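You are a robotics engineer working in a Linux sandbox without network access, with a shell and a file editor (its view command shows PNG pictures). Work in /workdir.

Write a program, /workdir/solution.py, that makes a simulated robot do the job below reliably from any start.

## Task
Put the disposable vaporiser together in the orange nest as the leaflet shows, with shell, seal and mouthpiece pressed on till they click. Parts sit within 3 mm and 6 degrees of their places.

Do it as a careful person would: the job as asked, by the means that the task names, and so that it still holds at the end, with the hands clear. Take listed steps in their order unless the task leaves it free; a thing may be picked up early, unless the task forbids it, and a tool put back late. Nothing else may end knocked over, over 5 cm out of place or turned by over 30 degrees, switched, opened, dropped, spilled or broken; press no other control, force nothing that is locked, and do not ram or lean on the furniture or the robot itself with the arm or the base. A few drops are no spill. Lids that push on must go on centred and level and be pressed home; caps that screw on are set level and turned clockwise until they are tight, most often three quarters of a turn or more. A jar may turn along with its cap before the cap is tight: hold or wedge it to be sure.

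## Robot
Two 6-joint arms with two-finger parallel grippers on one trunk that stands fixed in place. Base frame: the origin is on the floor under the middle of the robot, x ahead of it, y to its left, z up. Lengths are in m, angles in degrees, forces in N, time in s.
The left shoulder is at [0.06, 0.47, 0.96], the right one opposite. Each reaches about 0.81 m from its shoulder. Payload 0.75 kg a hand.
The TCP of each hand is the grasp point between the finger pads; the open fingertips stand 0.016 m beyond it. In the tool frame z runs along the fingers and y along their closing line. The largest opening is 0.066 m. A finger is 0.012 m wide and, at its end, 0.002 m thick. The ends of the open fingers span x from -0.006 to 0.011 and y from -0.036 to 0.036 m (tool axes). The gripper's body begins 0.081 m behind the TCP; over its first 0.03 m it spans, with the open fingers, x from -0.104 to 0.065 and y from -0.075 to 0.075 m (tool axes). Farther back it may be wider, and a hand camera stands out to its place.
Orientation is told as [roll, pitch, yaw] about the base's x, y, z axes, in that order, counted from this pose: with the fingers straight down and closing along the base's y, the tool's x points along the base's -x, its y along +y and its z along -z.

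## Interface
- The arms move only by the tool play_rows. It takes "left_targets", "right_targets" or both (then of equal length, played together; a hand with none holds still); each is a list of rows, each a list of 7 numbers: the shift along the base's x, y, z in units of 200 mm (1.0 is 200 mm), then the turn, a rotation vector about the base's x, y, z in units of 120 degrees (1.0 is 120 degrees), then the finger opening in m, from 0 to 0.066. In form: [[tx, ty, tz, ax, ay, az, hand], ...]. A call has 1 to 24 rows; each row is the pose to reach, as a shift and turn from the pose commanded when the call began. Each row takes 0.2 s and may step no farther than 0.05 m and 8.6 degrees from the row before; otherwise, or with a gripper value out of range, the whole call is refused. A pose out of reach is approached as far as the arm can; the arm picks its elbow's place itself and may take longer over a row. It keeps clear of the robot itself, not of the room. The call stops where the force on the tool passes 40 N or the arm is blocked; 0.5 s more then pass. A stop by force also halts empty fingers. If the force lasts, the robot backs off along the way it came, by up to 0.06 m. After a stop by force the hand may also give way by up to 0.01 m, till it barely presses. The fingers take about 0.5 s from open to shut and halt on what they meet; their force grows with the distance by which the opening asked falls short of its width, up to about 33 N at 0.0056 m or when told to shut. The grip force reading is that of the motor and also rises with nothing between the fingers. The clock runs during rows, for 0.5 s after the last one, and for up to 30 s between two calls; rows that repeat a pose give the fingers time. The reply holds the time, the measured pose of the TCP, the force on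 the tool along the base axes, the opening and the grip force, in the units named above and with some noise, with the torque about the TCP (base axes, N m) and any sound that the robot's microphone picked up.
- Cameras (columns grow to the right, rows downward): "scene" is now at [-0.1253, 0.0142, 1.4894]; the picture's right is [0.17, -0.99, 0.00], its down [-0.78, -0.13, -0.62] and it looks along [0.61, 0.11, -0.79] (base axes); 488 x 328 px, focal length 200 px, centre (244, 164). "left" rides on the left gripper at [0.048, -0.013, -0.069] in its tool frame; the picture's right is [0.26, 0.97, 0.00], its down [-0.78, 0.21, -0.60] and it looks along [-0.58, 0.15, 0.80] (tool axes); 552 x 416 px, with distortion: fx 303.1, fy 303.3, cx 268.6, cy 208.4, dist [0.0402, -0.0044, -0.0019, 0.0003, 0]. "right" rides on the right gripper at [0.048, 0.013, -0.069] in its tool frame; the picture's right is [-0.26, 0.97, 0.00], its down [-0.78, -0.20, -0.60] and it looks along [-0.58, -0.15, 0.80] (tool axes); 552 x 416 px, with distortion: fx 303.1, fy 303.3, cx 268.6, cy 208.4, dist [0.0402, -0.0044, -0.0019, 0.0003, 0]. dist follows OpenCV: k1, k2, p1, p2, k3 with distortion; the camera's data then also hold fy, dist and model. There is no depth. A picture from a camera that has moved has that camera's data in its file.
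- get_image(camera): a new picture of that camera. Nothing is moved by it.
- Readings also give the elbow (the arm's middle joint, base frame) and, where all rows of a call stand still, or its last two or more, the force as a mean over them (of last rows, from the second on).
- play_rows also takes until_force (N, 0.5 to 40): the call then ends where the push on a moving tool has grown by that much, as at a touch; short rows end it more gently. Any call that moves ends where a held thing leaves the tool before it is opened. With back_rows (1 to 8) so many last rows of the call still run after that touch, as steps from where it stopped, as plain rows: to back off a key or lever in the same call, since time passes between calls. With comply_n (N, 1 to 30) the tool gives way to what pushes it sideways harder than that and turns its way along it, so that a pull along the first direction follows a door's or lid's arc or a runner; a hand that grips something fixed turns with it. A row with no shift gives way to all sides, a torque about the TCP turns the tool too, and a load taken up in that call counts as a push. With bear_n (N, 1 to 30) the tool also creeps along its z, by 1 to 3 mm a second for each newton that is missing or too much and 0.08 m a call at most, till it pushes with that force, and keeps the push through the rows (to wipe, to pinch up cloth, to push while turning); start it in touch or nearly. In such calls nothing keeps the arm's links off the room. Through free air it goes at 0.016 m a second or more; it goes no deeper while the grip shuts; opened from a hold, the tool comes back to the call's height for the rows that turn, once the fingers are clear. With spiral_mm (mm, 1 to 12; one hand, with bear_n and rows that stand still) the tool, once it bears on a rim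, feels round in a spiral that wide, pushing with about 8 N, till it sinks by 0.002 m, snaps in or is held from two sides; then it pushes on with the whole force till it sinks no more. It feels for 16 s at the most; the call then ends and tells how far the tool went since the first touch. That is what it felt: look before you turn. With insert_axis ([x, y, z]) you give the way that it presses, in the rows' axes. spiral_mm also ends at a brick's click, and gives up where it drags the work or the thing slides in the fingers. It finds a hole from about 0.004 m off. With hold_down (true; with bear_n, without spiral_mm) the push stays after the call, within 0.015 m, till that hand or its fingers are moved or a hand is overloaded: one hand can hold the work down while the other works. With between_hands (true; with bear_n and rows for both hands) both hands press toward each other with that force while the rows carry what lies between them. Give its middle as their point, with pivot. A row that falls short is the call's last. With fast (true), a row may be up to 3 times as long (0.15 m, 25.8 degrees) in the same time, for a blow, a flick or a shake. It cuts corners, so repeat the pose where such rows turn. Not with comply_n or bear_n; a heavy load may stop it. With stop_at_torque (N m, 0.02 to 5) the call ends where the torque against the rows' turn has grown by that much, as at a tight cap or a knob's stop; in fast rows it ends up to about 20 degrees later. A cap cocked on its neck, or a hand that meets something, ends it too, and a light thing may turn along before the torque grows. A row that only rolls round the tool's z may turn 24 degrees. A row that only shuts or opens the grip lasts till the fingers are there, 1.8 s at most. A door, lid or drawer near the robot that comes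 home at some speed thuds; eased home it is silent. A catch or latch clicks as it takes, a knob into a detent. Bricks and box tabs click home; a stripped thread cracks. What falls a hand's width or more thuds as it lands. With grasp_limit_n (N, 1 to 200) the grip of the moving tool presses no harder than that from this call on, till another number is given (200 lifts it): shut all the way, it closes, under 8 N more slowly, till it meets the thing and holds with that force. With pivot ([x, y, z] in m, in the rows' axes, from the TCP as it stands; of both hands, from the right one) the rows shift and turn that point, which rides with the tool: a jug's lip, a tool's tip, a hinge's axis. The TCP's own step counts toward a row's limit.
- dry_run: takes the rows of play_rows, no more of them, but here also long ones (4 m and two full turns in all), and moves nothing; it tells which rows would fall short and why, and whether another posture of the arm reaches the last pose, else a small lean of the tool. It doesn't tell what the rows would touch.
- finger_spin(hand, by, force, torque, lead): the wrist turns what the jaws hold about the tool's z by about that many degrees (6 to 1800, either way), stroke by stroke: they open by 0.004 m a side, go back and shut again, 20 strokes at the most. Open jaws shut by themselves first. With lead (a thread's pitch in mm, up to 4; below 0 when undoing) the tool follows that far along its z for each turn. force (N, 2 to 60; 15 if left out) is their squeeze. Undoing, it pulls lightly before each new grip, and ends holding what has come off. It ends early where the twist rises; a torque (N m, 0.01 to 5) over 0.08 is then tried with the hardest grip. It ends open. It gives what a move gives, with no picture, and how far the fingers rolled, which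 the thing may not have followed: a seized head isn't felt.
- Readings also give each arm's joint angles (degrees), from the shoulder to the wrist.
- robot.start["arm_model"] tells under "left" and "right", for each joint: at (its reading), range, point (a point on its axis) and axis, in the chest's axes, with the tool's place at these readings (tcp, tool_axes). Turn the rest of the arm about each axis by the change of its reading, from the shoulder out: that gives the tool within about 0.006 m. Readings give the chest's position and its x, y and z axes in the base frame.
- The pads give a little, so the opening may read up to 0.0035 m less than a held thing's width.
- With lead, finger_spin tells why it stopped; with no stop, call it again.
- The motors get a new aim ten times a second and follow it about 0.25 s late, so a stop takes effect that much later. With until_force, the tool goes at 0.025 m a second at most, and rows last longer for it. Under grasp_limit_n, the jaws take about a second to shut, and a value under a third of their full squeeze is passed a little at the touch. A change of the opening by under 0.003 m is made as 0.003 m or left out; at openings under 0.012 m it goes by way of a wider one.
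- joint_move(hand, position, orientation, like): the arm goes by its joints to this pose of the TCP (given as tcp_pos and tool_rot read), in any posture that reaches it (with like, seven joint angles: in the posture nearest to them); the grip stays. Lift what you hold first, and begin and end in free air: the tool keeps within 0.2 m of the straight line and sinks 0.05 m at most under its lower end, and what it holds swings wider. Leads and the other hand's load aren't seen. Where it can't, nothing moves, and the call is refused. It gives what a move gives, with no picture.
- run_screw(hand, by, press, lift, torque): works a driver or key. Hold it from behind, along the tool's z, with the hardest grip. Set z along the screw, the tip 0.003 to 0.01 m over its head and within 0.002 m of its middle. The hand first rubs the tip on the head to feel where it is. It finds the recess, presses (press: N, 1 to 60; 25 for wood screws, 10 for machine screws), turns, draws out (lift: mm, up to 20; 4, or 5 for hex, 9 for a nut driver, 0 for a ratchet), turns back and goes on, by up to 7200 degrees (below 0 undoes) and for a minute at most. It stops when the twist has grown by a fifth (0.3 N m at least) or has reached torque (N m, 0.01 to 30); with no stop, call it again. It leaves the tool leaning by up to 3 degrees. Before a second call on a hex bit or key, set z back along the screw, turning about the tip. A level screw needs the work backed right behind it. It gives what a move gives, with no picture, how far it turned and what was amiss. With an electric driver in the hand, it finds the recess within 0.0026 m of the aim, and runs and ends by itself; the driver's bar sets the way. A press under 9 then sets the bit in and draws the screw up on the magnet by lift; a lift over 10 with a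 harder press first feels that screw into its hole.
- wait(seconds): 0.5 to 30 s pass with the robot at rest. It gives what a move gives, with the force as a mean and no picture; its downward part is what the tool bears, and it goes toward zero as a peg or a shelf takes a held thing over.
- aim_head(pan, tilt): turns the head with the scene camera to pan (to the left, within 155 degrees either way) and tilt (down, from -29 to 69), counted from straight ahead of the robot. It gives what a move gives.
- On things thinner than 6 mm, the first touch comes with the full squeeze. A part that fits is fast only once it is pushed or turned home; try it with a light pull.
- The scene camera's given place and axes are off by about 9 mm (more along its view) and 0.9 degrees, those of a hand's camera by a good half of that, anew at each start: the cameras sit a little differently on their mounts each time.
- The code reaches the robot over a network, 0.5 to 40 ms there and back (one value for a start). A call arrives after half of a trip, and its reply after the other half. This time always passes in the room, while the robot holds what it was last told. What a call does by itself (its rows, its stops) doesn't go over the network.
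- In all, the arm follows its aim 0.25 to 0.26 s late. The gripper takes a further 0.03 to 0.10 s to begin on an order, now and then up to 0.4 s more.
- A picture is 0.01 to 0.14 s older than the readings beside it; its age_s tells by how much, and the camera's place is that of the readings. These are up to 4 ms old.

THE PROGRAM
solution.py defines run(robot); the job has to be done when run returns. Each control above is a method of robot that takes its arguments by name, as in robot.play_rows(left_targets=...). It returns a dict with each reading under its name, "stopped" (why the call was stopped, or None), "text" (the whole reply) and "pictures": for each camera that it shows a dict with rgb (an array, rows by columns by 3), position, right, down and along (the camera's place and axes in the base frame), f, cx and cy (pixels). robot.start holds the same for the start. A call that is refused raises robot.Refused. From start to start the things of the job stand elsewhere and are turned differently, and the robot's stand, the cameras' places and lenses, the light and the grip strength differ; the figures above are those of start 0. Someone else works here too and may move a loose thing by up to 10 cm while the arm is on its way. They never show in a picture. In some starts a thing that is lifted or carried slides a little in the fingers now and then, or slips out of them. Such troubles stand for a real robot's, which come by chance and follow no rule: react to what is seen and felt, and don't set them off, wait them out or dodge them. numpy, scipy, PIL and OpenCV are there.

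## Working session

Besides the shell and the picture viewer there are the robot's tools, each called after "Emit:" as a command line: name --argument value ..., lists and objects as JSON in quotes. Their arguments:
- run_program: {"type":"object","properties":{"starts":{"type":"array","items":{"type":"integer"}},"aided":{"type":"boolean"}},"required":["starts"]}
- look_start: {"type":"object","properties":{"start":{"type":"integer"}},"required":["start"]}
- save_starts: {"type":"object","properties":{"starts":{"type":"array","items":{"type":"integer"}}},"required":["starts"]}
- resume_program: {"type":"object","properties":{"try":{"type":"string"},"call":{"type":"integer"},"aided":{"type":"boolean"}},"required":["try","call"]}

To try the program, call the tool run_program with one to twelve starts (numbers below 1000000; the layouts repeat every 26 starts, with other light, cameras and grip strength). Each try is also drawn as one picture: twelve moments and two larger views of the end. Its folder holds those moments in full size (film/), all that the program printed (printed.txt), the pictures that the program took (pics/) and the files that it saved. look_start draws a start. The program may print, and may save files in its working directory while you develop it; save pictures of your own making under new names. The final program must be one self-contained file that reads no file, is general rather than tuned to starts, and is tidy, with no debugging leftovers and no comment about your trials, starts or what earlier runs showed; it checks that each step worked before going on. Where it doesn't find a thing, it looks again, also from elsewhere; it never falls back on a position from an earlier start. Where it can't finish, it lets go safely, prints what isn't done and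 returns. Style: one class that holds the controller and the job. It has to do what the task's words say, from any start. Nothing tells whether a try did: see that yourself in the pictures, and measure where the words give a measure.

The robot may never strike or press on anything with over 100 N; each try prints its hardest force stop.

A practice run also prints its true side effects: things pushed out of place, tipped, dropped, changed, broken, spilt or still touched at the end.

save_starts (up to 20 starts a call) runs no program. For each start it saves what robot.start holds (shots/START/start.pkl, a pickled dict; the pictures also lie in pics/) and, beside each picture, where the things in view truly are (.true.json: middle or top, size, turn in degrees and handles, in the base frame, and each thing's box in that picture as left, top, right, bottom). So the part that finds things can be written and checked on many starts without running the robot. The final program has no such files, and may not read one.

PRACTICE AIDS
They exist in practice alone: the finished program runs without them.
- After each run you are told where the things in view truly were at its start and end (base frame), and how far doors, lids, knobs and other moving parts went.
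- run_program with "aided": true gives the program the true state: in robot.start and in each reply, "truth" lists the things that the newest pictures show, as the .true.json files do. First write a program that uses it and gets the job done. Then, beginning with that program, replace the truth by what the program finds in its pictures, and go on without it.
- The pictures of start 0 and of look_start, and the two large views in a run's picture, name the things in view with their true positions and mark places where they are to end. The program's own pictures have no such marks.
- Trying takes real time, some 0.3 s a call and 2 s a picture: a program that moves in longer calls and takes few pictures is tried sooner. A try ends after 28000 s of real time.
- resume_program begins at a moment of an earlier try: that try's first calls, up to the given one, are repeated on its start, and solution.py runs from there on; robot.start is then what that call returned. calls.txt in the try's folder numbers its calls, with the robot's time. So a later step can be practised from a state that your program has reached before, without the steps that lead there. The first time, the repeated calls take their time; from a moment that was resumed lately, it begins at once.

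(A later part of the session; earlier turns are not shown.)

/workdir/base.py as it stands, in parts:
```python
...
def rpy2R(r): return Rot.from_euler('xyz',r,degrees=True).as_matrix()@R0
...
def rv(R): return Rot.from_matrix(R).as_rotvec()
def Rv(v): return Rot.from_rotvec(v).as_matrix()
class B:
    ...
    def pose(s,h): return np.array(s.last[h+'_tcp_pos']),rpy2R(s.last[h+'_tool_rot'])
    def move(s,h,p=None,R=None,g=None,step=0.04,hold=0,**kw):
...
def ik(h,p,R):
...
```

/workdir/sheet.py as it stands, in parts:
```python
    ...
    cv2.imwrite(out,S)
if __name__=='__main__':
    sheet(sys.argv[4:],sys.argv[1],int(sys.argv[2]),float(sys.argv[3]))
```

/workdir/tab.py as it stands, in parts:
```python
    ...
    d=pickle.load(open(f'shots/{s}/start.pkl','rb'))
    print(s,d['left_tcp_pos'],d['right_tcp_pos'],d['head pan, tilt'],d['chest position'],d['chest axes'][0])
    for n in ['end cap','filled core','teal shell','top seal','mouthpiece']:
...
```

Emit:
run_program --starts '[8]'

```text
start 8: the program ran to its end; ended at 395 s after 333 calls; force stops 0; side effects: none; picture: runs/006_start8/film.png
truly, at the start (base frame, m): end cap middle [0.249, 0.029, 0.768], turned -88.0 degrees; filled core middle [0.42, 0.21, 0.806], turned -90.0 degrees; teal shell middle [0.343, 0.11, 0.772], turned -43.0 degrees; top seal middle [0.401, -0.114, 0.771], turned -139.0 degrees; mouthpiece middle [0.359, -0.023, 0.771], turned -53.0 degrees; belt stop key middle [0.54, -0.085, 0.825], slid to -0.0 (shut 0.0, open 0.005); belt start key middle [0.54, -0.022, 0.825], slid to -0.0 (shut 0.0, open 0.005); counter zero key middle [0.54, -0.148, 0.825], slid to -0.0 (shut 0.0, open 0.005); emergency stop middle [0.533, -0.225, 0.843], slid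 to -0.0 (shut 0.0, open 0.009); belt speed dial middle [0.648, -0.098, 0.825], turned to 70.0 degrees (shut 0.0, open 140.0); main switch of the belt middle [0.648, -0.022, 0.825], turned to 90.0 degrees (shut 0.0, open 90.0); bench lamp switch middle [0.648, -0.174, 0.825], turned to 90.0 degrees (shut 0.0, open 90.0); call lamp switch middle [0.648, -0.25, 0.825], turned to 0.0 degrees (shut 0.0, open 90.0); reject bin middle [0.61, 0.15, 0.802], turned -90.0 degrees; tester power switch middle [0.573, -0.397, 0.81], turned to 90.0 degrees (shut 0.0, open 90.0)
truly, at the end (base frame, m): end cap middle [0.249, 0.029, 0.768], turned -88.0 degrees; filled core middle [0.42, 0.21, 0.806], turned -90.0 degrees; teal shell middle [0.343, 0.11, 0.772], turned -43.0 degrees; top seal middle [0.401, -0.114, 0.771], turned -139.0 degrees; mouthpiece middle [0.359, -0.023, 0.771], turned -53.0 degrees; main switch of the belt middle [0.648, -0.022, 0.825], turned to 90.0 degrees (shut 0.0, open 90.0); reject bin middle [0.61, 0.15, 0.802], turned -90.0 degrees; top right parts cabinet drawer middle [0.725, 0.324, 0.929], slid to 0.0 (shut 0.0, open 0.125); top third parts cabinet drawer middle [0.725, 0.421, 0.929], slid to 0.0 (shut 0.0, open 0.125)
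truly, parts that move: belt stop key slides from 0 (shut) to 5 (open) mm: -0 at the start, -0 to -0 on the way, -0 at the end; belt start key slides from 0 (shut) to 5 (open) mm: -0 at the start, -0 to -0 on the way, -0 at the end; counter zero key slides from 0 (shut) to 5 (open) mm: -0 at the start, -0 to -0 on the way, -0 at the end; emergency stop slides from 0 (shut) to 9 (open) mm: -0 at the start, -0 to -0 on the way, -0 at the end; belt speed dial turns from 0 (shut) to 140 (open) degrees: 70 at the start, 70 to 70 on the way, 70 at the end; main switch of the belt turns from 0 (shut) to 90 (open) degrees: 90 at the start, 90 to 90 on the way, 90 at the end; bench lamp switch turns from 0 (shut) to 90 (open) degrees: 90 at the start, 90 to 90 on the way, 90 at the end; call lamp switch turns from 0 (shut) to 90 (open) degrees: 0 at the start, 0 to 0 on the way, 0 at the end
{'stopped': None, 'text': 'every row is in reach', 'every row is in reach': '', 'pictures': {}}
{'stopped': None, 'text': 'left hand would fall short: row 1 (row 1: joint 5 at its end (1 is at the shoulder); short by 0.426 m and 0.0 degrees; no clear posture reaches the last pose from here)', 'left hand would fall short': 'row 1 (row 1: joint 5 at its end (1 is at the shoulder); short by 0.426 m and 0.0 degrees; no clear posture reaches the last pose from here)', 'pictures': {}}
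```

```bash
cd /workdir; cat > crop.py <<'E'
from base import *
import cv2
def proj(c,P):
    R=np.c_[c['right'],c['down'],c['along']]; X=(np.atleast_2d(P)-c['position'])@R
    return X[:,:2]/X[:,2:]*c['f']+[c['cx'],c['cy']]
def grid(ims,cols):
    h=max(i.shape[0] for i in ims); w=max(i.shape[1] for i in ims); rows=(len(ims)+cols-1)//cols
    S=np.zeros((rows*h,cols*w,3),np.uint8)
    for k,i in enumerate(ims): r,c=divmod(k,cols); S[r*h:r*h+i.shape[0],c*w:c*w+i.shape[1]]=i
    return S
def cut(rgb,u,r,sc,gamma=1,rot=True,label=''):
    M=np.array([[sc,0,(r-u[0])*sc],[0,sc,(r-u[1])*sc]],float)
    im=cv2.warpAffine(rgb[:,:,::-1],M,(int(2*r*sc),int(2*r*sc)),flags=cv2.INTER_CUBIC)
    im=(255*(im/255.)**gamma).astype(np.uint8)
    if rot: im=cv2.rotate(im,cv2.ROTATE_180)
    cv2.putText(im,str(label),(3,14),0,.5,(0,255,255),1); return im
E
python3 -c "
from crop import *
L=pickle.load(open('runs/006_start8/log.pkl','rb'))
T={'nest':[0.42,0.1,0.775],'core':[0.42,0.21,0.80],'cap':[0.249,0.029,0.768],'shell':[0.343,0.11,0.772],'seal':[0.401,-0.114,0.771],'mouth':[0.359,-0.023,0.771]}
ims=[]
for n,ids in [('cap',4),('seal',4),('mouth',8)]:
    I=[i for i,l in enumerate(L) if l['name']==n]; print(n,I)
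    for i in [I[int(k)] for k in np.linspace(0,len(I)-1,ids)]:
        l=L[i]; ims.append(cut(l['pic']['rgb'],proj(l['pic'],T[n])[0],85,2.5,0.6 if n!='seal' else 1.3,label=i))
cv2.imwrite('v/a.png',grid(ims,4))
ims=[]
for n,ids in [('nest',3),('core',6),('shell',3)]:
    I=[i for i,l in enumerate(L) if l['name']==n]; print(n,I)
    for i in [I[int(k)] for k in np.linspace(0,len(I)-1,ids)]:
        l=L[i]; ims.append(cut(l['pic']['rgb'],proj(l['pic'],T[n])[0],125,1.9,0.9,label=i))
cv2.imwrite('v/b.png',grid(ims,4))
"
```

```text
cap [39, 40, 41, 42, 43, 44, 45, 46, 47, 48, 49, 50, 51, 52]
seal [67, 68, 69, 70, 71, 72, 73, 74, 75]
mouth [76, 77, 78, 79, 80, 81, 82, 83, 84]
nest [16, 17, 18, 19, 20, 21, 22, 23, 24, 25, 26]
core [27, 28, 29, 30, 31, 32, 33, 34, 35, 36, 37, 38]
shell [53, 54, 55, 56, 57, 58, 59, 60, 61, 62, 63, 64, 65, 66]
```

View /workdir/v/a.png

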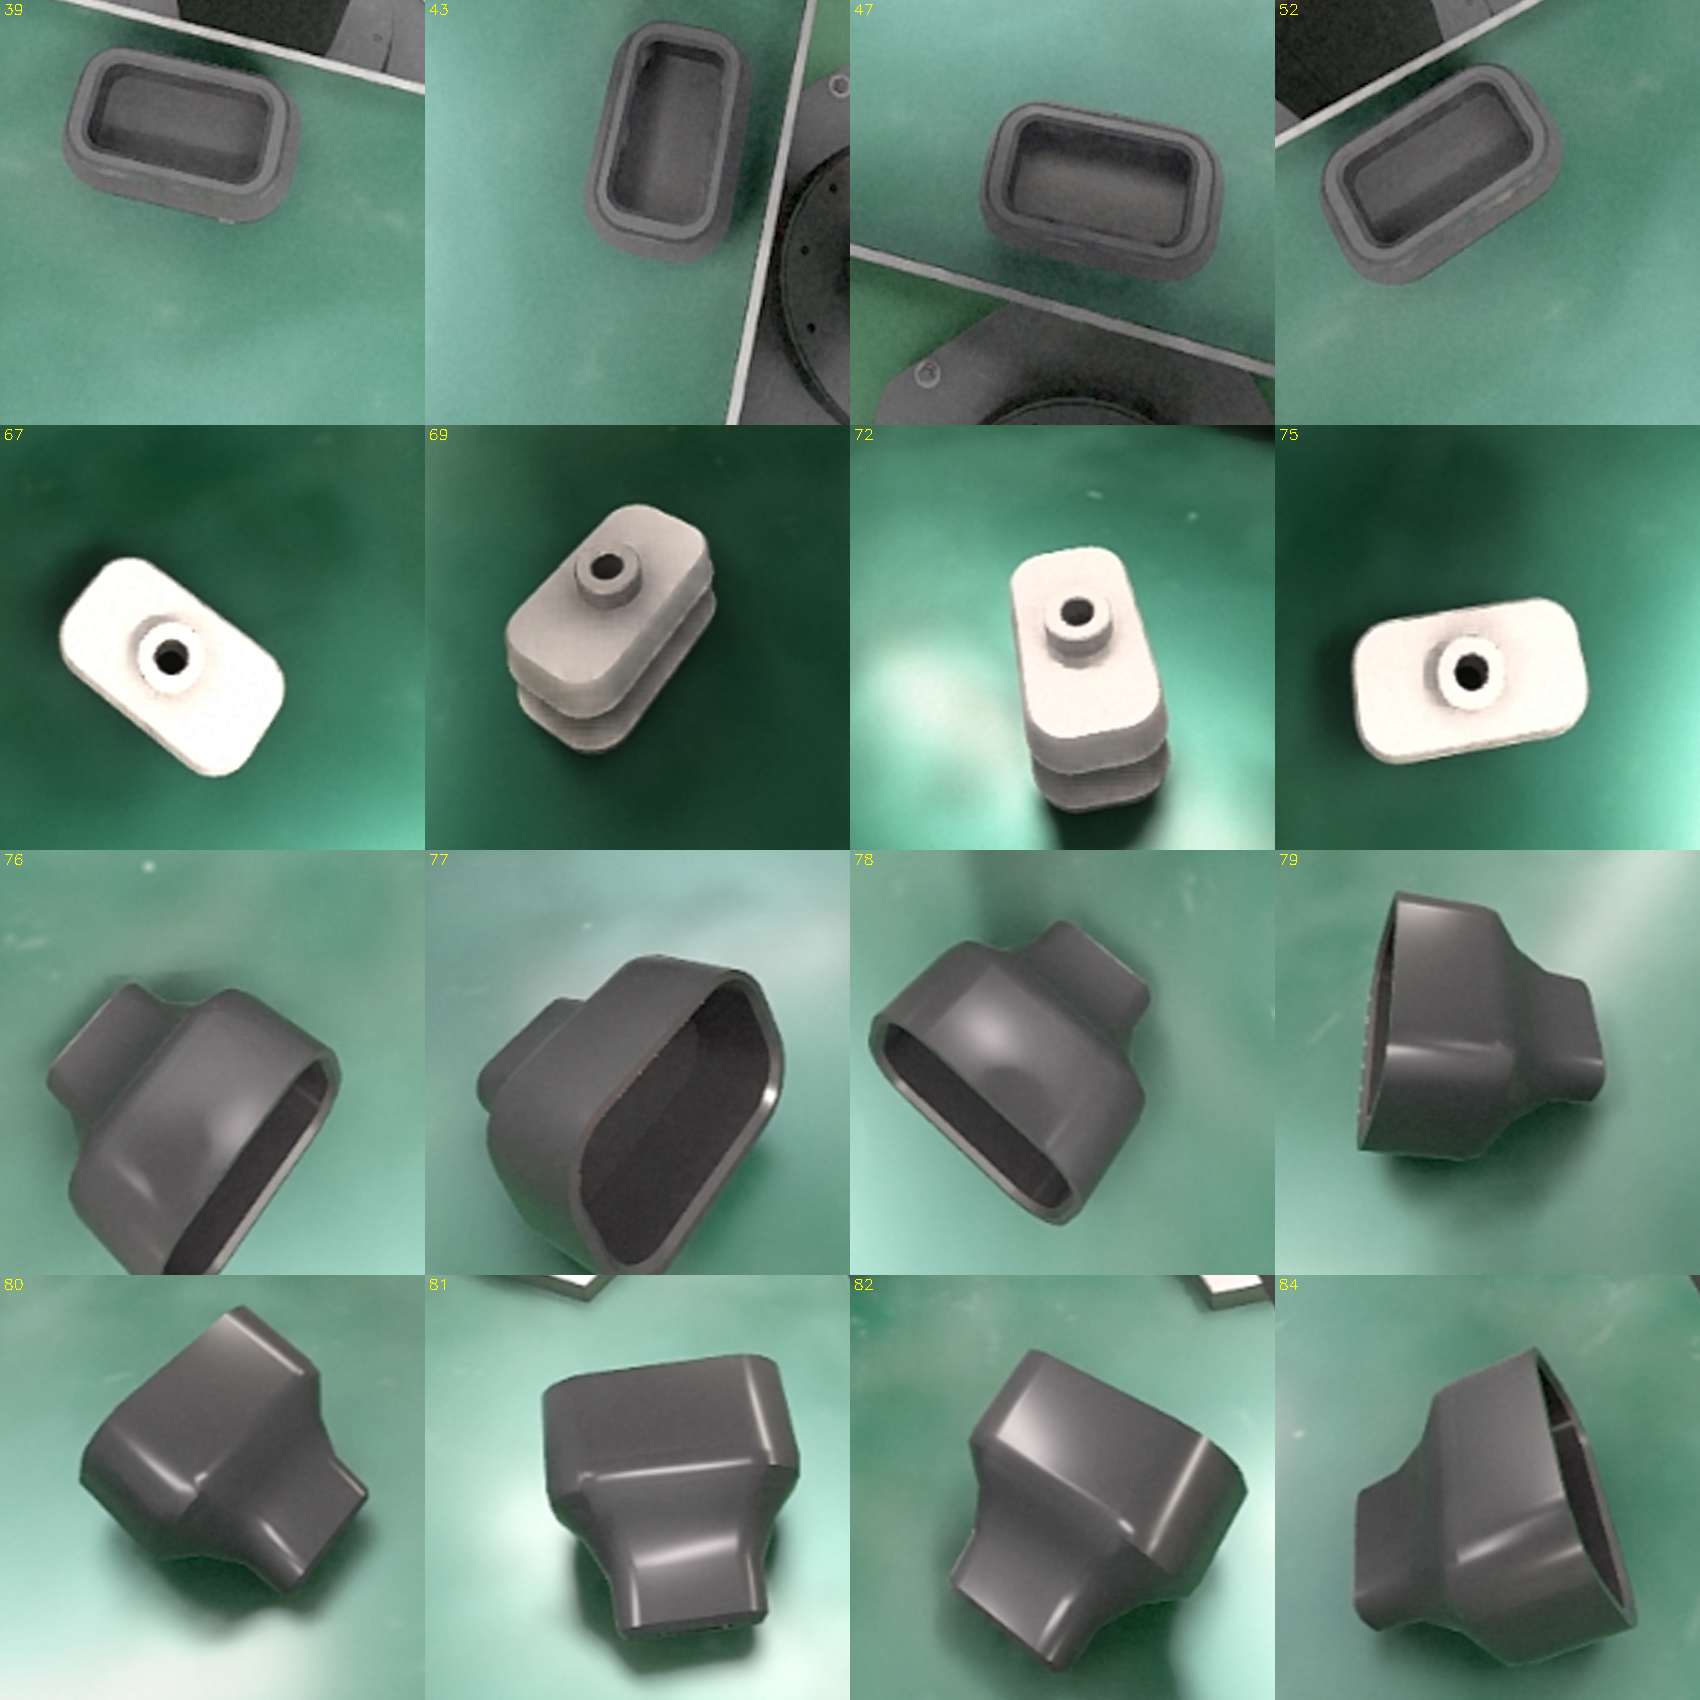

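View /workdir/v/b.png

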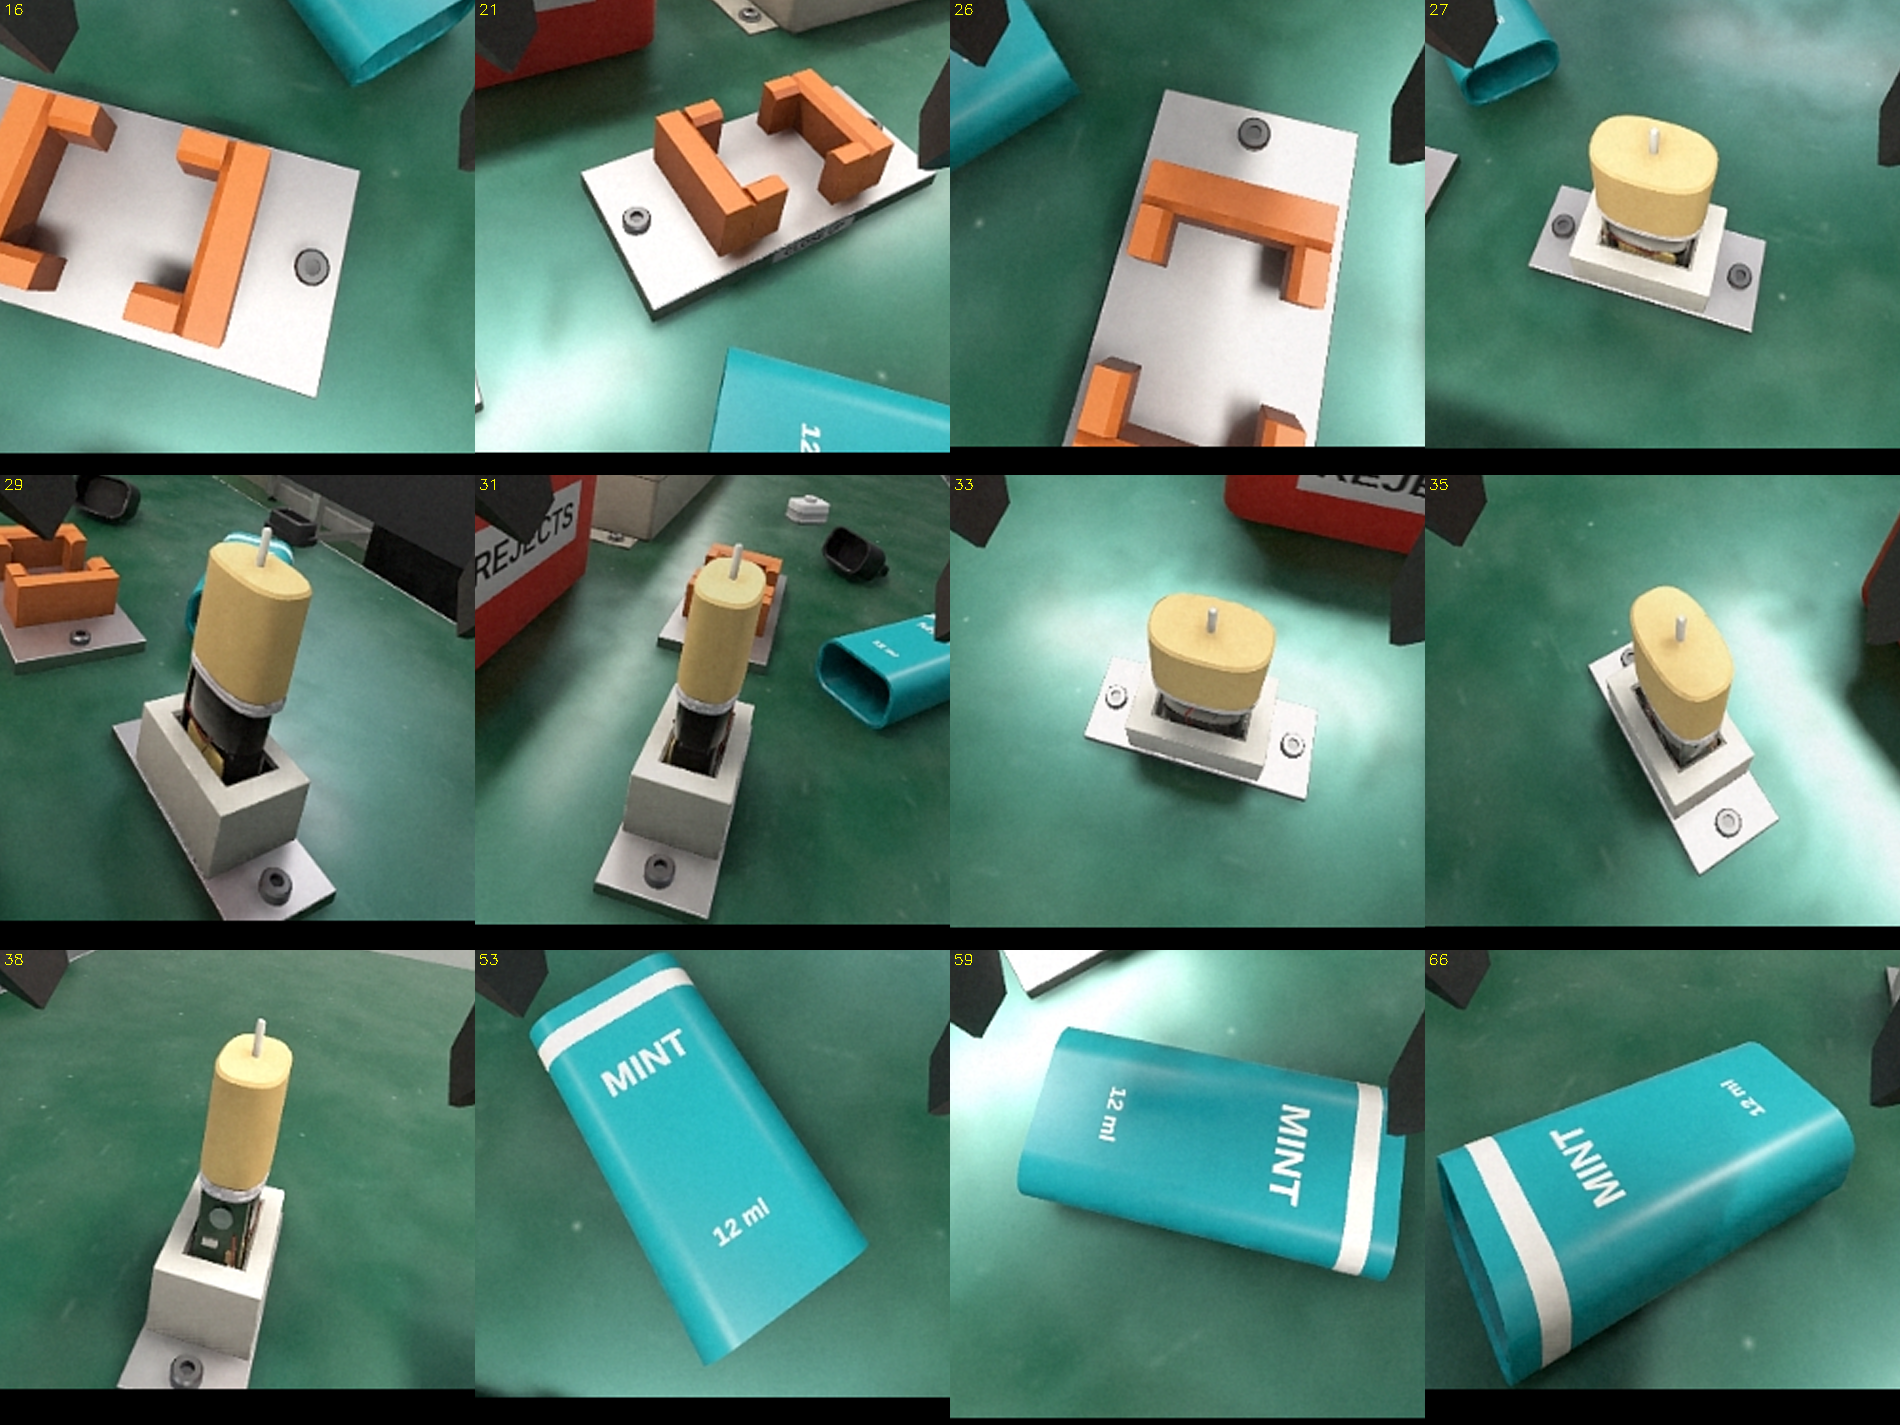

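```bash
cd /workdir
python3 -c "
from crop import *
L=pickle.load(open('runs/006_start8/log.pkl','rb'))
np.set_printoptions(linewidth=200,suppress=True)
for l in L[16:85:3]:
    r=l['read']; h=l['hand']; q=ik(h,np.array(r[h+'_tcp_pos']),rpy2R(r[h+'_tool_rot'])); qc=ik(h,l['cmd'][0],l['cmd'][1])
    print(h[0],np.round((r[h+'_tcp_pos']-l['cmd'][0])*1000,1),np.round(np.degrees(q-qc),1),np.round(np.degrees(q)),r[h+'_wrist_force'])
print([(l['read'][l['hand']+'_finger_gap'],l['read'][l['hand']+'_gripper_force']) for l in L[:16]])
ims=[(255*(L[i]['pic']['rgb'][:,:,::-1]/255.)**0.55).astype(np.uint8) for i in (0,3,6,8,11,14)]
cv2.imwrite('v/a.png',grid(ims,3))
"
```

```text
l [-1.2  1.7  5.5] [ 0.1  0.  -1.4  0.4  3.1 -0.5] [  52.   33.   86.  -15.   54. -120.] [1.4, 0.0, 1.9]
l [-0.9  2.8  4.1] [-0.4 -0.3 -0.3  0.8  1.2 -0.9] [ 50.  52.  49.  -9.  92. -39.] [-2.0, 2.8, 1.4]
l [-3.3  1.2  3.5] [ 0.  -1.8  2.7  0.3 -1.5 -0.1] [41. 50. 53. 10. 88. 40.] [1.5, -0.7, 2.2]
l [-1.8  1.7  3.8] [ 0.3 -1.1  1.4 -0.7 -0.5  0.5] [ 55.  42.  72. -22.  71. 108.] [0.4, -0.9, 2.2]
l [-1.3  1.2  4.7] [-0.2  0.3 -1.4  0.3  2.6 -0.5] [  34.   23.   90.    0.   69. -101.] [1.5, -1.4, 2.0]
l [-2.4  0.7  6.1] [-0.4 -0.4 -0.7 -0.7  2.4  0.5] [  13.   16.  114.   45.   53. -107.] [0.8, -1.0, 2.2]
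l [-0.4  1.2  6.5] [-0.1 -1.4  0.5  0.2 -0.1 -0.8] [ 55.   8. 126. -53.  36.  96.] [0.0, -0.3, 1.7]
l [-2.2  0.6  5.3] [ 0.6 -0.7  0.  -1.3  0.8  0.7] [ 37.  23.  89.  -1.  68. 127.] [0.5, -1.7, 1.5]
l [-0.7  1.2  5.8] [ 0.1  0.2 -1.4 -0.4  2.6  0.5] [  60.   44.   73.   18.   76. -127.] [1.2, -1.7, 2.0]
l [-0.2  1.4  4.5] [-0.5 -0.5  0.   1.1  0.7 -1. ] [ 69.  48.  62.  -4.  85. -20.] [-0.1, -0.9, 2.1]
l [-0.5  1.2  4.5] [-0.3 -1.   0.7  1.1 -0.5 -1.3] [ 70.  26. 106. -16.  30.  37.] [0.1, -0.2, 2.5]
l [-1.8  1.5  4. ] [ 0.5 -1.1  1.  -1.  -0.7  1.1] [59. 31. 94. 17. 52. 94.] [0.3, -0.8, 2.0]
l [-0.4  2.5  5.9] [ 0.3 -0.6 -0.6 -0.7  2.4  0.6] [  71.   26.  103.  -11.   39. -146.] [0.2, -1.1, 2.2]
l [-0.7  3.4  5.9] [-0.5 -0.4 -0.7  1.3  2.2 -1.5] [ 60.  33.  87. -15.  66. -68.] [0.5, -1.0, 2.4]
l [-2.   1.2  6.1] [-0.5 -0.7 -0.2  0.9  2.  -1. ] [ 44.  22. 109.  25.  39. -65.] [0.3, -0.5, 2.7]
l [-1.5  0.5  4.9] [ 0.1 -1.2  1.  -0.1 -0.6  0.3] [46. 35. 77. 11. 77. 43.] [0.4, -0.1, 2.1]
l [-1.8  1.8  6.1] [ 0.3 -1.3  1.1 -0.5 -0.1  0.1] [ 62.  33.  88. -22.  66. 117.] [0.9, -1.4, 2.0]
r [ 0.5 -0.7  9.8] [-0.1 -0.4 -1.8  0.9  3.6 -0.9] [  53.   32.   93.  -16.   48. -116.] [1.1, 1.3, 2.8]
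r [ 0.1 -0.   9.1] [ 0.4 -1.   0.1 -0.9  0.8  0.5] [ 55.  39.  81. -23.  65. 111.] [0.4, 1.0, 1.8]
r [-0.4 -1.8  8. ] [-0.6 -0.7 -0.3  1.5  1.4 -1. ] [ 51.  49.  61.  -8.  82. -37.] [1.7, -0.1, 2.2]
r [ 0.  -1.3  8.2] [-0.2  0.1 -2.2  1.   3.9 -1.1] [  63.   41.   76.  -15.   59. -109.] [1.2, 1.2, 2.9]
r [-2.6 -1.8  8.5] [-0.3 -2.3  2.5  1.1 -1.3 -0.6] [ 63.  49.  61. -18.  76. 113.] [0.4, 1.0, 2.6]
r [-3.8 -2.1  8.3] [ 0.2 -0.5 -1.4 -1.4  3.9  1.6] [ 51.  37.  84.  17.  47. -49.] [1.1, 1.9, 2.9]
[(0.066, 0.1), (0.055, 0.1), (0.044, 0.0), (0.033, 0.1), (0.022, 0.1), (0.011, 0.1), (0.0, 25.8), (0.066, 0.0), (0.066, 0.0), (0.055, 0.0), (0.044, 0.0), (0.033, 0.1), (0.022, 0.0), (0.011, 0.1), (0.0, 26.0), (0.066, 0.1)]
```

View /workdir/v/a.png

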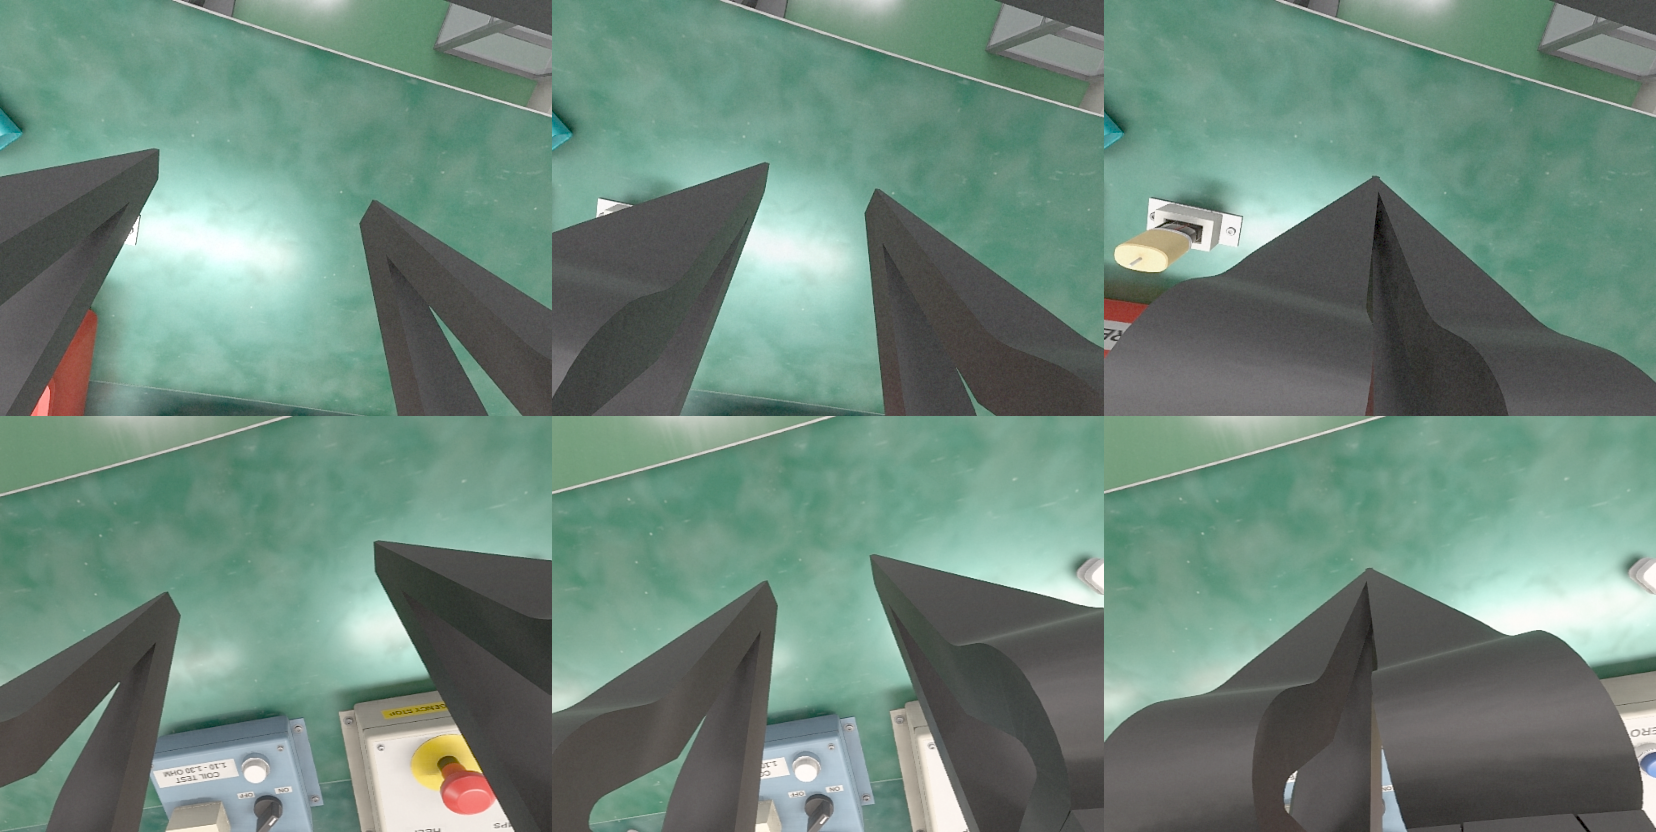

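View /workdir/runs/006_start8/film.png

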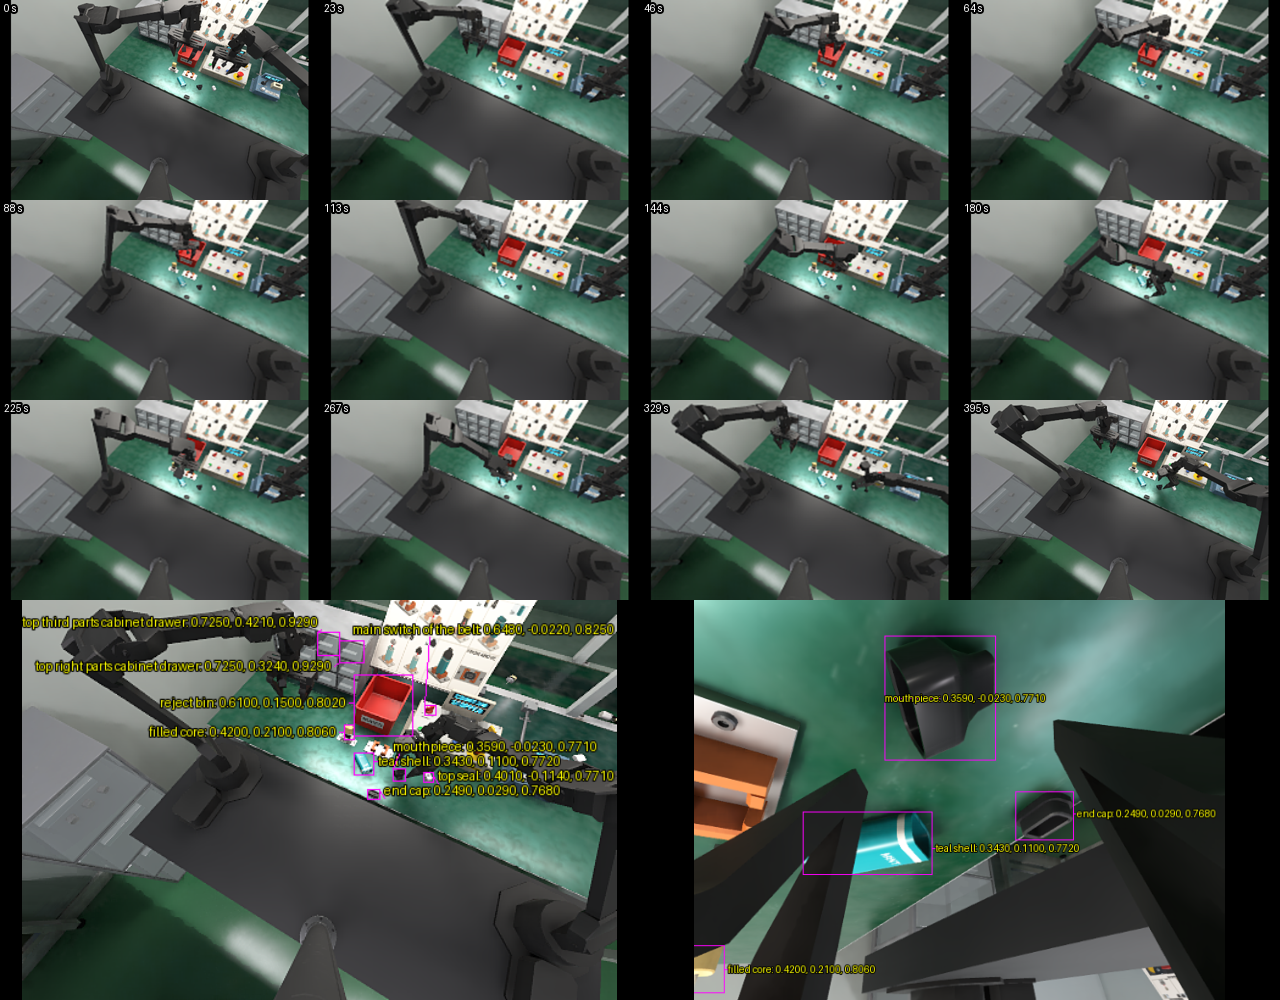

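```bash
cd /workdir; cat > solution.py <<'E'
import sys,os
sys.path.insert(0,'/workdir')
from base import *
def run(robot):
    b=B(robot); h='left'; T=[]
    def rec(tag):
        p,R=b.pose(h); T.append((tag,b.last['clock'],b.cmd[h][0].copy(),b.cmd[h][1].copy(),p,R,b.last[h+'_wrist_force'],b.last[h+'_ft_torque'],b.last[h+'_joint angles'],b.last['stopped']))
    b.move('right',[0.27,-0.33,1.05])
    P=np.array([0.42,0.12,0.89]); R=rpy2R([0,0,-90])
    b.move(h,P+[0,0,0.08],R); b.move(h,P,R); rec('arrive')
    for i in range(4): b.last=robot.wait(seconds=1); rec('wait')
    for ax in range(3):
        for k in list(range(1,7))+list(range(5,-7,-1))+list(range(-5,1)):
            b.move(h,P+np.eye(3)[ax]*k*0.0015,R); rec('t%d'%ax)
    for ax in range(3):
        for k in list(range(1,5))+list(range(3,-5,-1))+list(range(-3,1)):
            b.move(h,P,Rv(np.eye(3)[ax]*np.radians(k*1.0))@R); rec('r%d'%ax)
    P=np.array([0.33,0.3,0.80]); b.move(h,P+[0,0,0.1],R,g=0.0); b.move(h,P,R); rec('pre')
    for k in range(1,16):
        b.move(h,P-[0,0,0.005*k],R,hold=2); rec('press')
        if b.last['stopped']: print(b.last['text']); break
    b.move(h,P+[0,0,0.02],R); rec('up')
    pickle.dump(T,open('T.pkl','wb'))
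E
```

```text
(no output)
```

Emit:
run_program --starts '[8]'

```text
start 8: the program ran to its end; ended at 115 s after 138 calls; force stops 1, the hardest at 45 N; side effects: none; picture: runs/007_start8/film.png
truly, at the start (base frame, m): end cap middle [0.249, 0.029, 0.768], turned -88.0 degrees; filled core middle [0.42, 0.21, 0.806], turned -90.0 degrees; teal shell middle [0.343, 0.11, 0.772], turned -43.0 degrees; top seal middle [0.401, -0.114, 0.771], turned -139.0 degrees; mouthpiece middle [0.359, -0.023, 0.771], turned -53.0 degrees; belt stop key middle [0.54, -0.085, 0.825], slid to -0.0 (shut 0.0, open 0.005); belt start key middle [0.54, -0.022, 0.825], slid to -0.0 (shut 0.0, open 0.005); counter zero key middle [0.54, -0.148, 0.825], slid to -0.0 (shut 0.0, open 0.005); emergency stop middle [0.533, -0.225, 0.843], slid to -0.0 (shut 0.0, open 0.009); belt speed dial middle [0.648, -0.098, 0.825], turned to 70.0 degrees (shut 0.0, open 140.0); main switch of the belt middle [0.648, -0.022, 0.825], turned to 90.0 degrees (shut 0.0, open 90.0); bench lamp switch middle [0.648, -0.174, 0.825], turned to 90.0 degrees (shut 0.0, open 90.0); call lamp switch middle [0.648, -0.25, 0.825], turned to 0.0 degrees (shut 0.0, open 90.0); reject bin middle [0.61, 0.15, 0.802], turned -90.0 degrees; tester power switch middle [0.573, -0.397, 0.81], turned to 90.0 degrees (shut 0.0, open 90.0)
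truly, at the end (base frame, m): end cap middle [0.249, 0.029, 0.768], turned -88.0 degrees; filled core middle [0.42, 0.21, 0.806], turned -90.0 degrees; teal shell middle [0.343, 0.11, 0.772], turned -43.0 degrees; top seal middle [0.401, -0.114, 0.771], turned -139.0 degrees; mouthpiece middle [0.359, -0.023, 0.771], turned -53.0 degrees; reject bin middle [0.61, 0.15, 0.802], turned -90.0 degrees; emergency stop middle [0.533, -0.225, 0.843], slid to -0.0 (shut 0.0, open 0.009); test key middle [0.519, -0.397, 0.81], slid to -0.0 (shut 0.0, open 0.005); tester power switch middle [0.573, -0.397, 0.81], turned to 90.0 degrees (shut 0.0, open 90.0); middle right parts cabinet drawer middle [0.725, 0.324, 0.858], slid to 0.0 (shut 0.0, open 0.125); bottom right parts cabinet drawer middle [0.725, 0.324, 0.788], slid to 0.0 (shut 0.0, open 0.125); top right parts cabinet drawer middle [0.725, 0.324, 0.929], slid to 0.0 (shut 0.0, open 0.125); middle third parts cabinet drawer middle [0.725, 0.421, 0.858], slid to 0.0 (shut 0.0, open 0.125); bottom third parts cabinet drawer middle [0.725, 0.421, 0.788], slid to 0.0 (shut 0.0, open 0.125); top third parts cabinet drawer middle [0.725, 0.421, 0.929], slid to 0.0 (shut 0.0, open 0.125)
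truly, parts that move: belt stop key slides from 0 (shut) to 5 (open) mm: -0 at the start, -0 to -0 on the way, -0 at the end; belt start key slides from 0 (shut) to 5 (open) mm: -0 at the start, -0 to -0 on the way, -0 at the end; counter zero key slides from 0 (shut) to 5 (open) mm: -0 at the start, -0 to -0 on the way, -0 at the end; emergency stop slides from 0 (shut) to 9 (open) mm: -0 at the start, -0 to -0 on the way, -0 at the end; belt speed dial turns from 0 (shut) to 140 (open) degrees: 70 at the start, 70 to 70 on the way, 70 at the end; main switch of the belt turns from 0 (shut) to 90 (open) degrees: 90 at the start, 90 to 90 on the way, 90 at the end; bench lamp switch turns from 0 (shut) to 90 (open) degrees: 90 at the start, 90 to 90 on the way, 90 at the end; call lamp switch turns from 0 (shut) to 90 (open) degrees: 0 at the start, 0 to 0 on the way, 0 at the end
STOP stopped in row 3 (left hand): the force on the tool passed its limit at 45 N (the readings are from after the stop); the commanded pose is now the measured one
clock: 114.2
left_tcp_pos: [0.3273, 0.3012, 0.7759]
left_tool_rot: [-1.3, -0.4, -90.0]
left_wrist_force: [-4.4, 1.4, 8.3]
left_mean force: [-9.07, 7.82, 34.59]
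left_ft_torque: [0.03, 0.1, 0.04]
left_finger_gap: 0.0
left_gripper_force: 0.1
left_joint angles: [31.6, 18.7, 0.0, 127.6, 1.8, 34.6, -60.0]
left_elbow: [0.1901, 0.39, 1.2251]
right_tcp_pos: [0.27, -0.329, 1.0572]
right_tool_rot: [0.1, 0.3, -0.1]
right_wrist_force: [-0.2, 0.4, -0.6]
right_mean force: [-0.14, 0.25, 0.27]
right_ft_torque: [-0.04, -0.05, 0.01]
right_finger_gap: 0.066
right_gripper_force: 0.0
right_joint angles: [33.7, -19.9, 0.0, 111.0, 0.2, 89.2, 33.7]
right_elbow: [0.0209, -0.4959, 1.2619]
left joints allow a turn about the tool's z of: [110.0, -230.0]
chest position: [-0.0001, -0.0, 0.96]
chest axes: [[1.0, -0.0001, 0.0002], [0.0001, 1.0, 0.0], [-0.0002, 0.0, 1.0]]
head pan, tilt: [27.4, 65.5]
stops so far: 1, the hardest at 45 N
stopped in row 3 (left hand): the force on the tool passed its limit at 45 N (the readings are from after the stop); the commanded pose is now the measured one
```

```bash
cd /workdir; python3 -c "
from base import *
np.set_printoptions(linewidth=200,suppress=True)
T=pickle.load(open('runs/007_start8/T.pkl','rb')); P=np.array([0.42,0.12,0.89]); R=rpy2R([0,0,-90])
f=lambda v,k=1:' '.join('%5.1f'%(x*k) for x in v)
for i,(tag,t,pc,Rc,p,Rm,F,M,J,st) in enumerate(T):
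    if tag in('pre','press','up'): P=np.array([0.33,0.3,0.8])
    if tag in('t1','r1') or (tag[0] in 'tr' and i%2): continue
    print(tag[:3],f(pc-P,1000) if tag[0]!='r' else f(rv(Rc@R.T),57.3),'|',f(p-P,1000),'|',f(rv(Rm@R.T),57.3),'|',f(F))
"
```

```text
arr   0.0   0.0   0.0 |  -2.3   1.8   6.9 |  -0.0   1.3  -0.0 |   1.3   0.1   1.7
wai   0.0   0.0   0.0 |  -2.5   1.9   5.1 |   0.1   1.4   0.0 |   0.0  -0.6   2.3
wai   0.0   0.0   0.0 |  -2.6   2.1   4.6 |   0.1   1.4   0.0 |  -0.7   0.5   2.6
wai   0.0   0.0   0.0 |  -2.7   2.0   4.5 |   0.1   1.4   0.0 |  -1.2  -0.3   2.0
wai   0.0   0.0   0.0 |  -2.7   2.1   4.1 |   0.1   1.5   0.0 |  -1.1  -0.1   2.0
t0   3.0   0.0   0.0 |  -0.8   2.4   1.7 |   0.2   1.6   0.0 |  -5.7   5.1  -0.9
t0   6.0   0.0   0.0 |   2.4   2.5   1.8 |   0.2   1.5   0.0 |  -4.9   5.4  -1.2
t0   9.0   0.0   0.0 |   5.6   2.2   1.9 |   0.2   1.5   0.0 |  -6.1   5.3   0.0
t0   6.0   0.0   0.0 |   5.6   2.2   1.8 |   0.2   1.6   0.0 |  -0.7   0.0   1.7
t0   3.0   0.0   0.0 |   3.5   3.1  -1.6 |   0.5   1.9  -0.1 |   3.0  -2.5   0.5
t0   0.0   0.0   0.0 |  -0.8   3.8  -6.4 |   0.9   2.3  -0.1 |   3.7  -2.9   0.3
t0  -3.0   0.0   0.0 |  -4.8   3.9 -10.4 |   1.2   2.6  -0.1 |   4.9  -3.9  -0.4
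t0  -6.0   0.0   0.0 |  -7.5   4.6 -13.3 |   1.4   2.8  -0.1 |   6.2  -4.9  -0.7
t0  -9.0   0.0   0.0 | -10.9   4.6 -15.9 |   1.6   3.0   0.0 |   6.3  -5.9  -1.4
t0  -6.0   0.0   0.0 | -11.2   4.2 -15.5 |   1.6   3.0  -0.1 |   0.0  -1.0  -2.7
t0  -3.0   0.0   0.0 |  -7.4   3.1 -11.2 |   1.2   2.6   0.0 |  -2.1   0.9  -2.4
t0   0.0   0.0   0.0 |  -4.9   2.9  -8.4 |   0.9   2.3   0.0 |  -3.3   2.0  -1.1
t2   0.0   0.0   3.0 |  -3.4   1.9  -6.9 |   0.9   2.4   0.0 |   0.7  -0.7  -1.9
t2   0.0   0.0   6.0 |  -4.4   3.0  -6.5 |   1.2   2.7   0.0 |  -0.9   0.3  -3.0
t2   0.0   0.0   9.0 |  -4.2   3.2  -4.8 |   1.2   2.7   0.0 |   0.6  -0.6  -1.6
t2   0.0   0.0   6.0 |  -3.9   2.7  -4.3 |   1.2   2.7   0.0 |  -0.6  -0.1  -1.7
t2   0.0   0.0   3.0 |  -2.9   2.0  -4.6 |   0.9   2.3   0.0 |   3.1  -2.9   1.0
t2   0.0   0.0   0.0 |  -2.0   1.3  -4.4 |   0.6   2.1   0.0 |   3.0  -3.0   0.2
t2   0.0   0.0  -3.0 |  -2.6   1.7  -7.1 |   0.6   2.1   0.0 |   3.5  -3.2   0.8
t2   0.0   0.0  -6.0 |  -2.3   1.6  -8.5 |   0.5   1.9   0.0 |   3.2  -2.7   1.3
t2   0.0   0.0  -9.0 |  -1.9   1.1  -9.7 |   0.4   1.8   0.0 |   1.8  -3.0   2.2
t2   0.0   0.0  -6.0 |  -2.0   1.3  -9.9 |   0.4   1.8   0.0 |   0.0   0.0   0.3
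t2   0.0   0.0  -3.0 |  -3.1   2.6  -9.6 |   0.7   2.1   0.0 |  -2.8   1.6  -0.6
t2   0.0   0.0   0.0 |  -3.9   3.3  -9.1 |   0.9   2.4   0.0 |  -2.0   2.1  -1.7
r0   2.0   0.0   0.0 |  -1.3   3.7   0.4 |   2.1   1.7   0.1 |  -4.6   5.4  -0.4
r0   4.0   0.0   0.0 |  -1.6   3.7   1.4 |   3.7   1.7   0.1 |  -5.9   6.0  -0.8
r0   2.0   0.0   0.0 |  -2.7   0.9  -2.5 |   2.7   1.7   0.1 |   2.2  -3.1   1.6
r0   0.0   0.0   0.0 |  -3.7   1.3 -11.0 |   1.3   2.5  -0.1 |   5.4  -5.7  -0.5
r0  -2.0   0.0   0.0 |  -3.8   2.7 -16.4 |  -0.2   3.0  -0.1 |   6.8  -6.4  -0.7
r0  -4.0   0.0   0.0 |  -3.9   2.7 -16.8 |  -2.3   2.9  -0.3 |   6.4  -6.5  -1.0
r0  -2.0   0.0   0.0 |  -3.5   4.7 -12.7 |  -1.2   2.7   0.2 |  -1.6   2.4  -2.5
r0   0.0   0.0   0.0 |  -2.8   4.1  -4.6 |   0.4   2.0   0.2 |  -4.4   3.6  -1.6
r2   0.0   0.0   2.0 |  -3.3   2.1  -0.1 |   0.3   1.8   1.5 |  -1.8   1.3   0.3
r2   0.0   0.0   4.0 |  -3.0   2.2  -0.1 |   0.2   1.8   3.5 |  -3.0   2.6  -0.4
r2   0.0   0.0   2.0 |  -2.8   2.0   0.0 |   0.3   1.8   2.2 |  -4.2   2.8  -0.1
r2   0.0   0.0   0.0 |  -2.3   2.4  -0.1 |   0.3   1.7   0.4 |  -0.4   2.3   2.0
r2   0.0   0.0  -2.0 |  -2.6   2.2  -0.1 |   0.3   1.8  -1.5 |  -1.4   1.7   0.6
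r2   0.0   0.0  -4.0 |  -2.7   2.0  -0.1 |   0.2   1.9  -3.7 |  -2.9   2.3  -0.1
r2   0.0   0.0  -2.0 |  -2.3   2.4  -0.2 |   0.3   1.8  -2.5 |  -1.7   2.4   0.4
r2   0.0   0.0   0.0 |  -2.5   2.2  -0.2 |   0.3   1.8  -0.3 |  -1.2   1.7   0.3
pre   0.0   0.0   0.0 |  -1.4   1.6   8.9 |  -0.4   1.0  -0.2 |   0.8  -0.3   2.6
pre   0.0   0.0  -5.0 |  -0.8   1.3   1.8 |  -0.4   1.1  -0.1 |  -0.3  -1.2   3.2
pre   0.0   0.0 -10.0 |  -0.9   1.2  -2.3 |  -0.5   1.0  -0.1 |   0.7  -0.2   2.5
pre   0.0   0.0 -15.0 |  -0.8   1.3  -7.4 |  -0.4   1.0  -0.1 |   0.9  -0.7   3.0
pre   0.0   0.0 -20.0 |  -0.9   1.4 -12.3 |  -0.5   1.0  -0.0 |   0.6   0.0   2.9
pre   0.0   0.0 -25.0 |  -0.9   1.6 -17.4 |  -0.4   1.0  -0.0 |   0.9  -0.1   1.2
pre   0.0   0.0 -30.0 |  -0.8   1.1 -22.9 |  -0.4   1.0  -0.0 |   0.1   0.8   2.4
pre   0.0   0.0 -35.0 |  -0.7   1.1 -24.1 |  -0.5   1.0  -0.0 |  -4.5   4.7  21.2
pre   0.0   0.0 -40.0 |  -2.7   1.2 -24.1 |  -0.4   1.3  -0.0 |  -4.4   1.4   8.3
up   0.0   0.0  20.0 |  -4.7   3.3  26.5 |   0.0   2.1  -0.3 |   0.1  -0.8  -3.3
```

```bash
cd /workdir; cat > an1.py <<'E'
from base import *
import cv2
def plot(series,out,W=1500,H=170):
    ims=[]
    for name,ys in series:
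        im=np.full((H,W,3),255,np.uint8); lo=min(np.min(y) for y in ys); hi=max(np.max(y) for y in ys)
        for y,c in zip(ys,[(255,0,0),(0,0,255),(0,150,0),(0,0,0)]):
            pts=np.c_[np.linspace(5,W-5,len(y)),H-8-(np.array(y)-lo)/(hi-lo+1e-9)*(H-16)].astype(np.int32); cv2.polylines(im,[pts],False,c,1,cv2.LINE_AA)
            for p in pts: cv2.circle(im,tuple(map(int,p)),2,c,-1)
        cv2.putText(im,'%s %.2f..%.2f'%(name,lo,hi),(5,14),0,.5,(0,0,0),1); im[-1]=0; ims.append(im)
    cv2.imwrite(out,np.vstack(ims))
if __name__=='__main__':
    T=pickle.load(open('runs/007_start8/T.pkl','rb'))[:125]
    Q=np.degrees([ik('left',t[4],t[5]) for t in T]); C=np.degrees([ik('left',t[2],t[3]) for t in T])
    plot([('q%d'%(i+1),[C[:,i],Q[:,i]]) for i in range(6)],'v/a.png')
E
python3 an1.py
```

```text
(no output)
```

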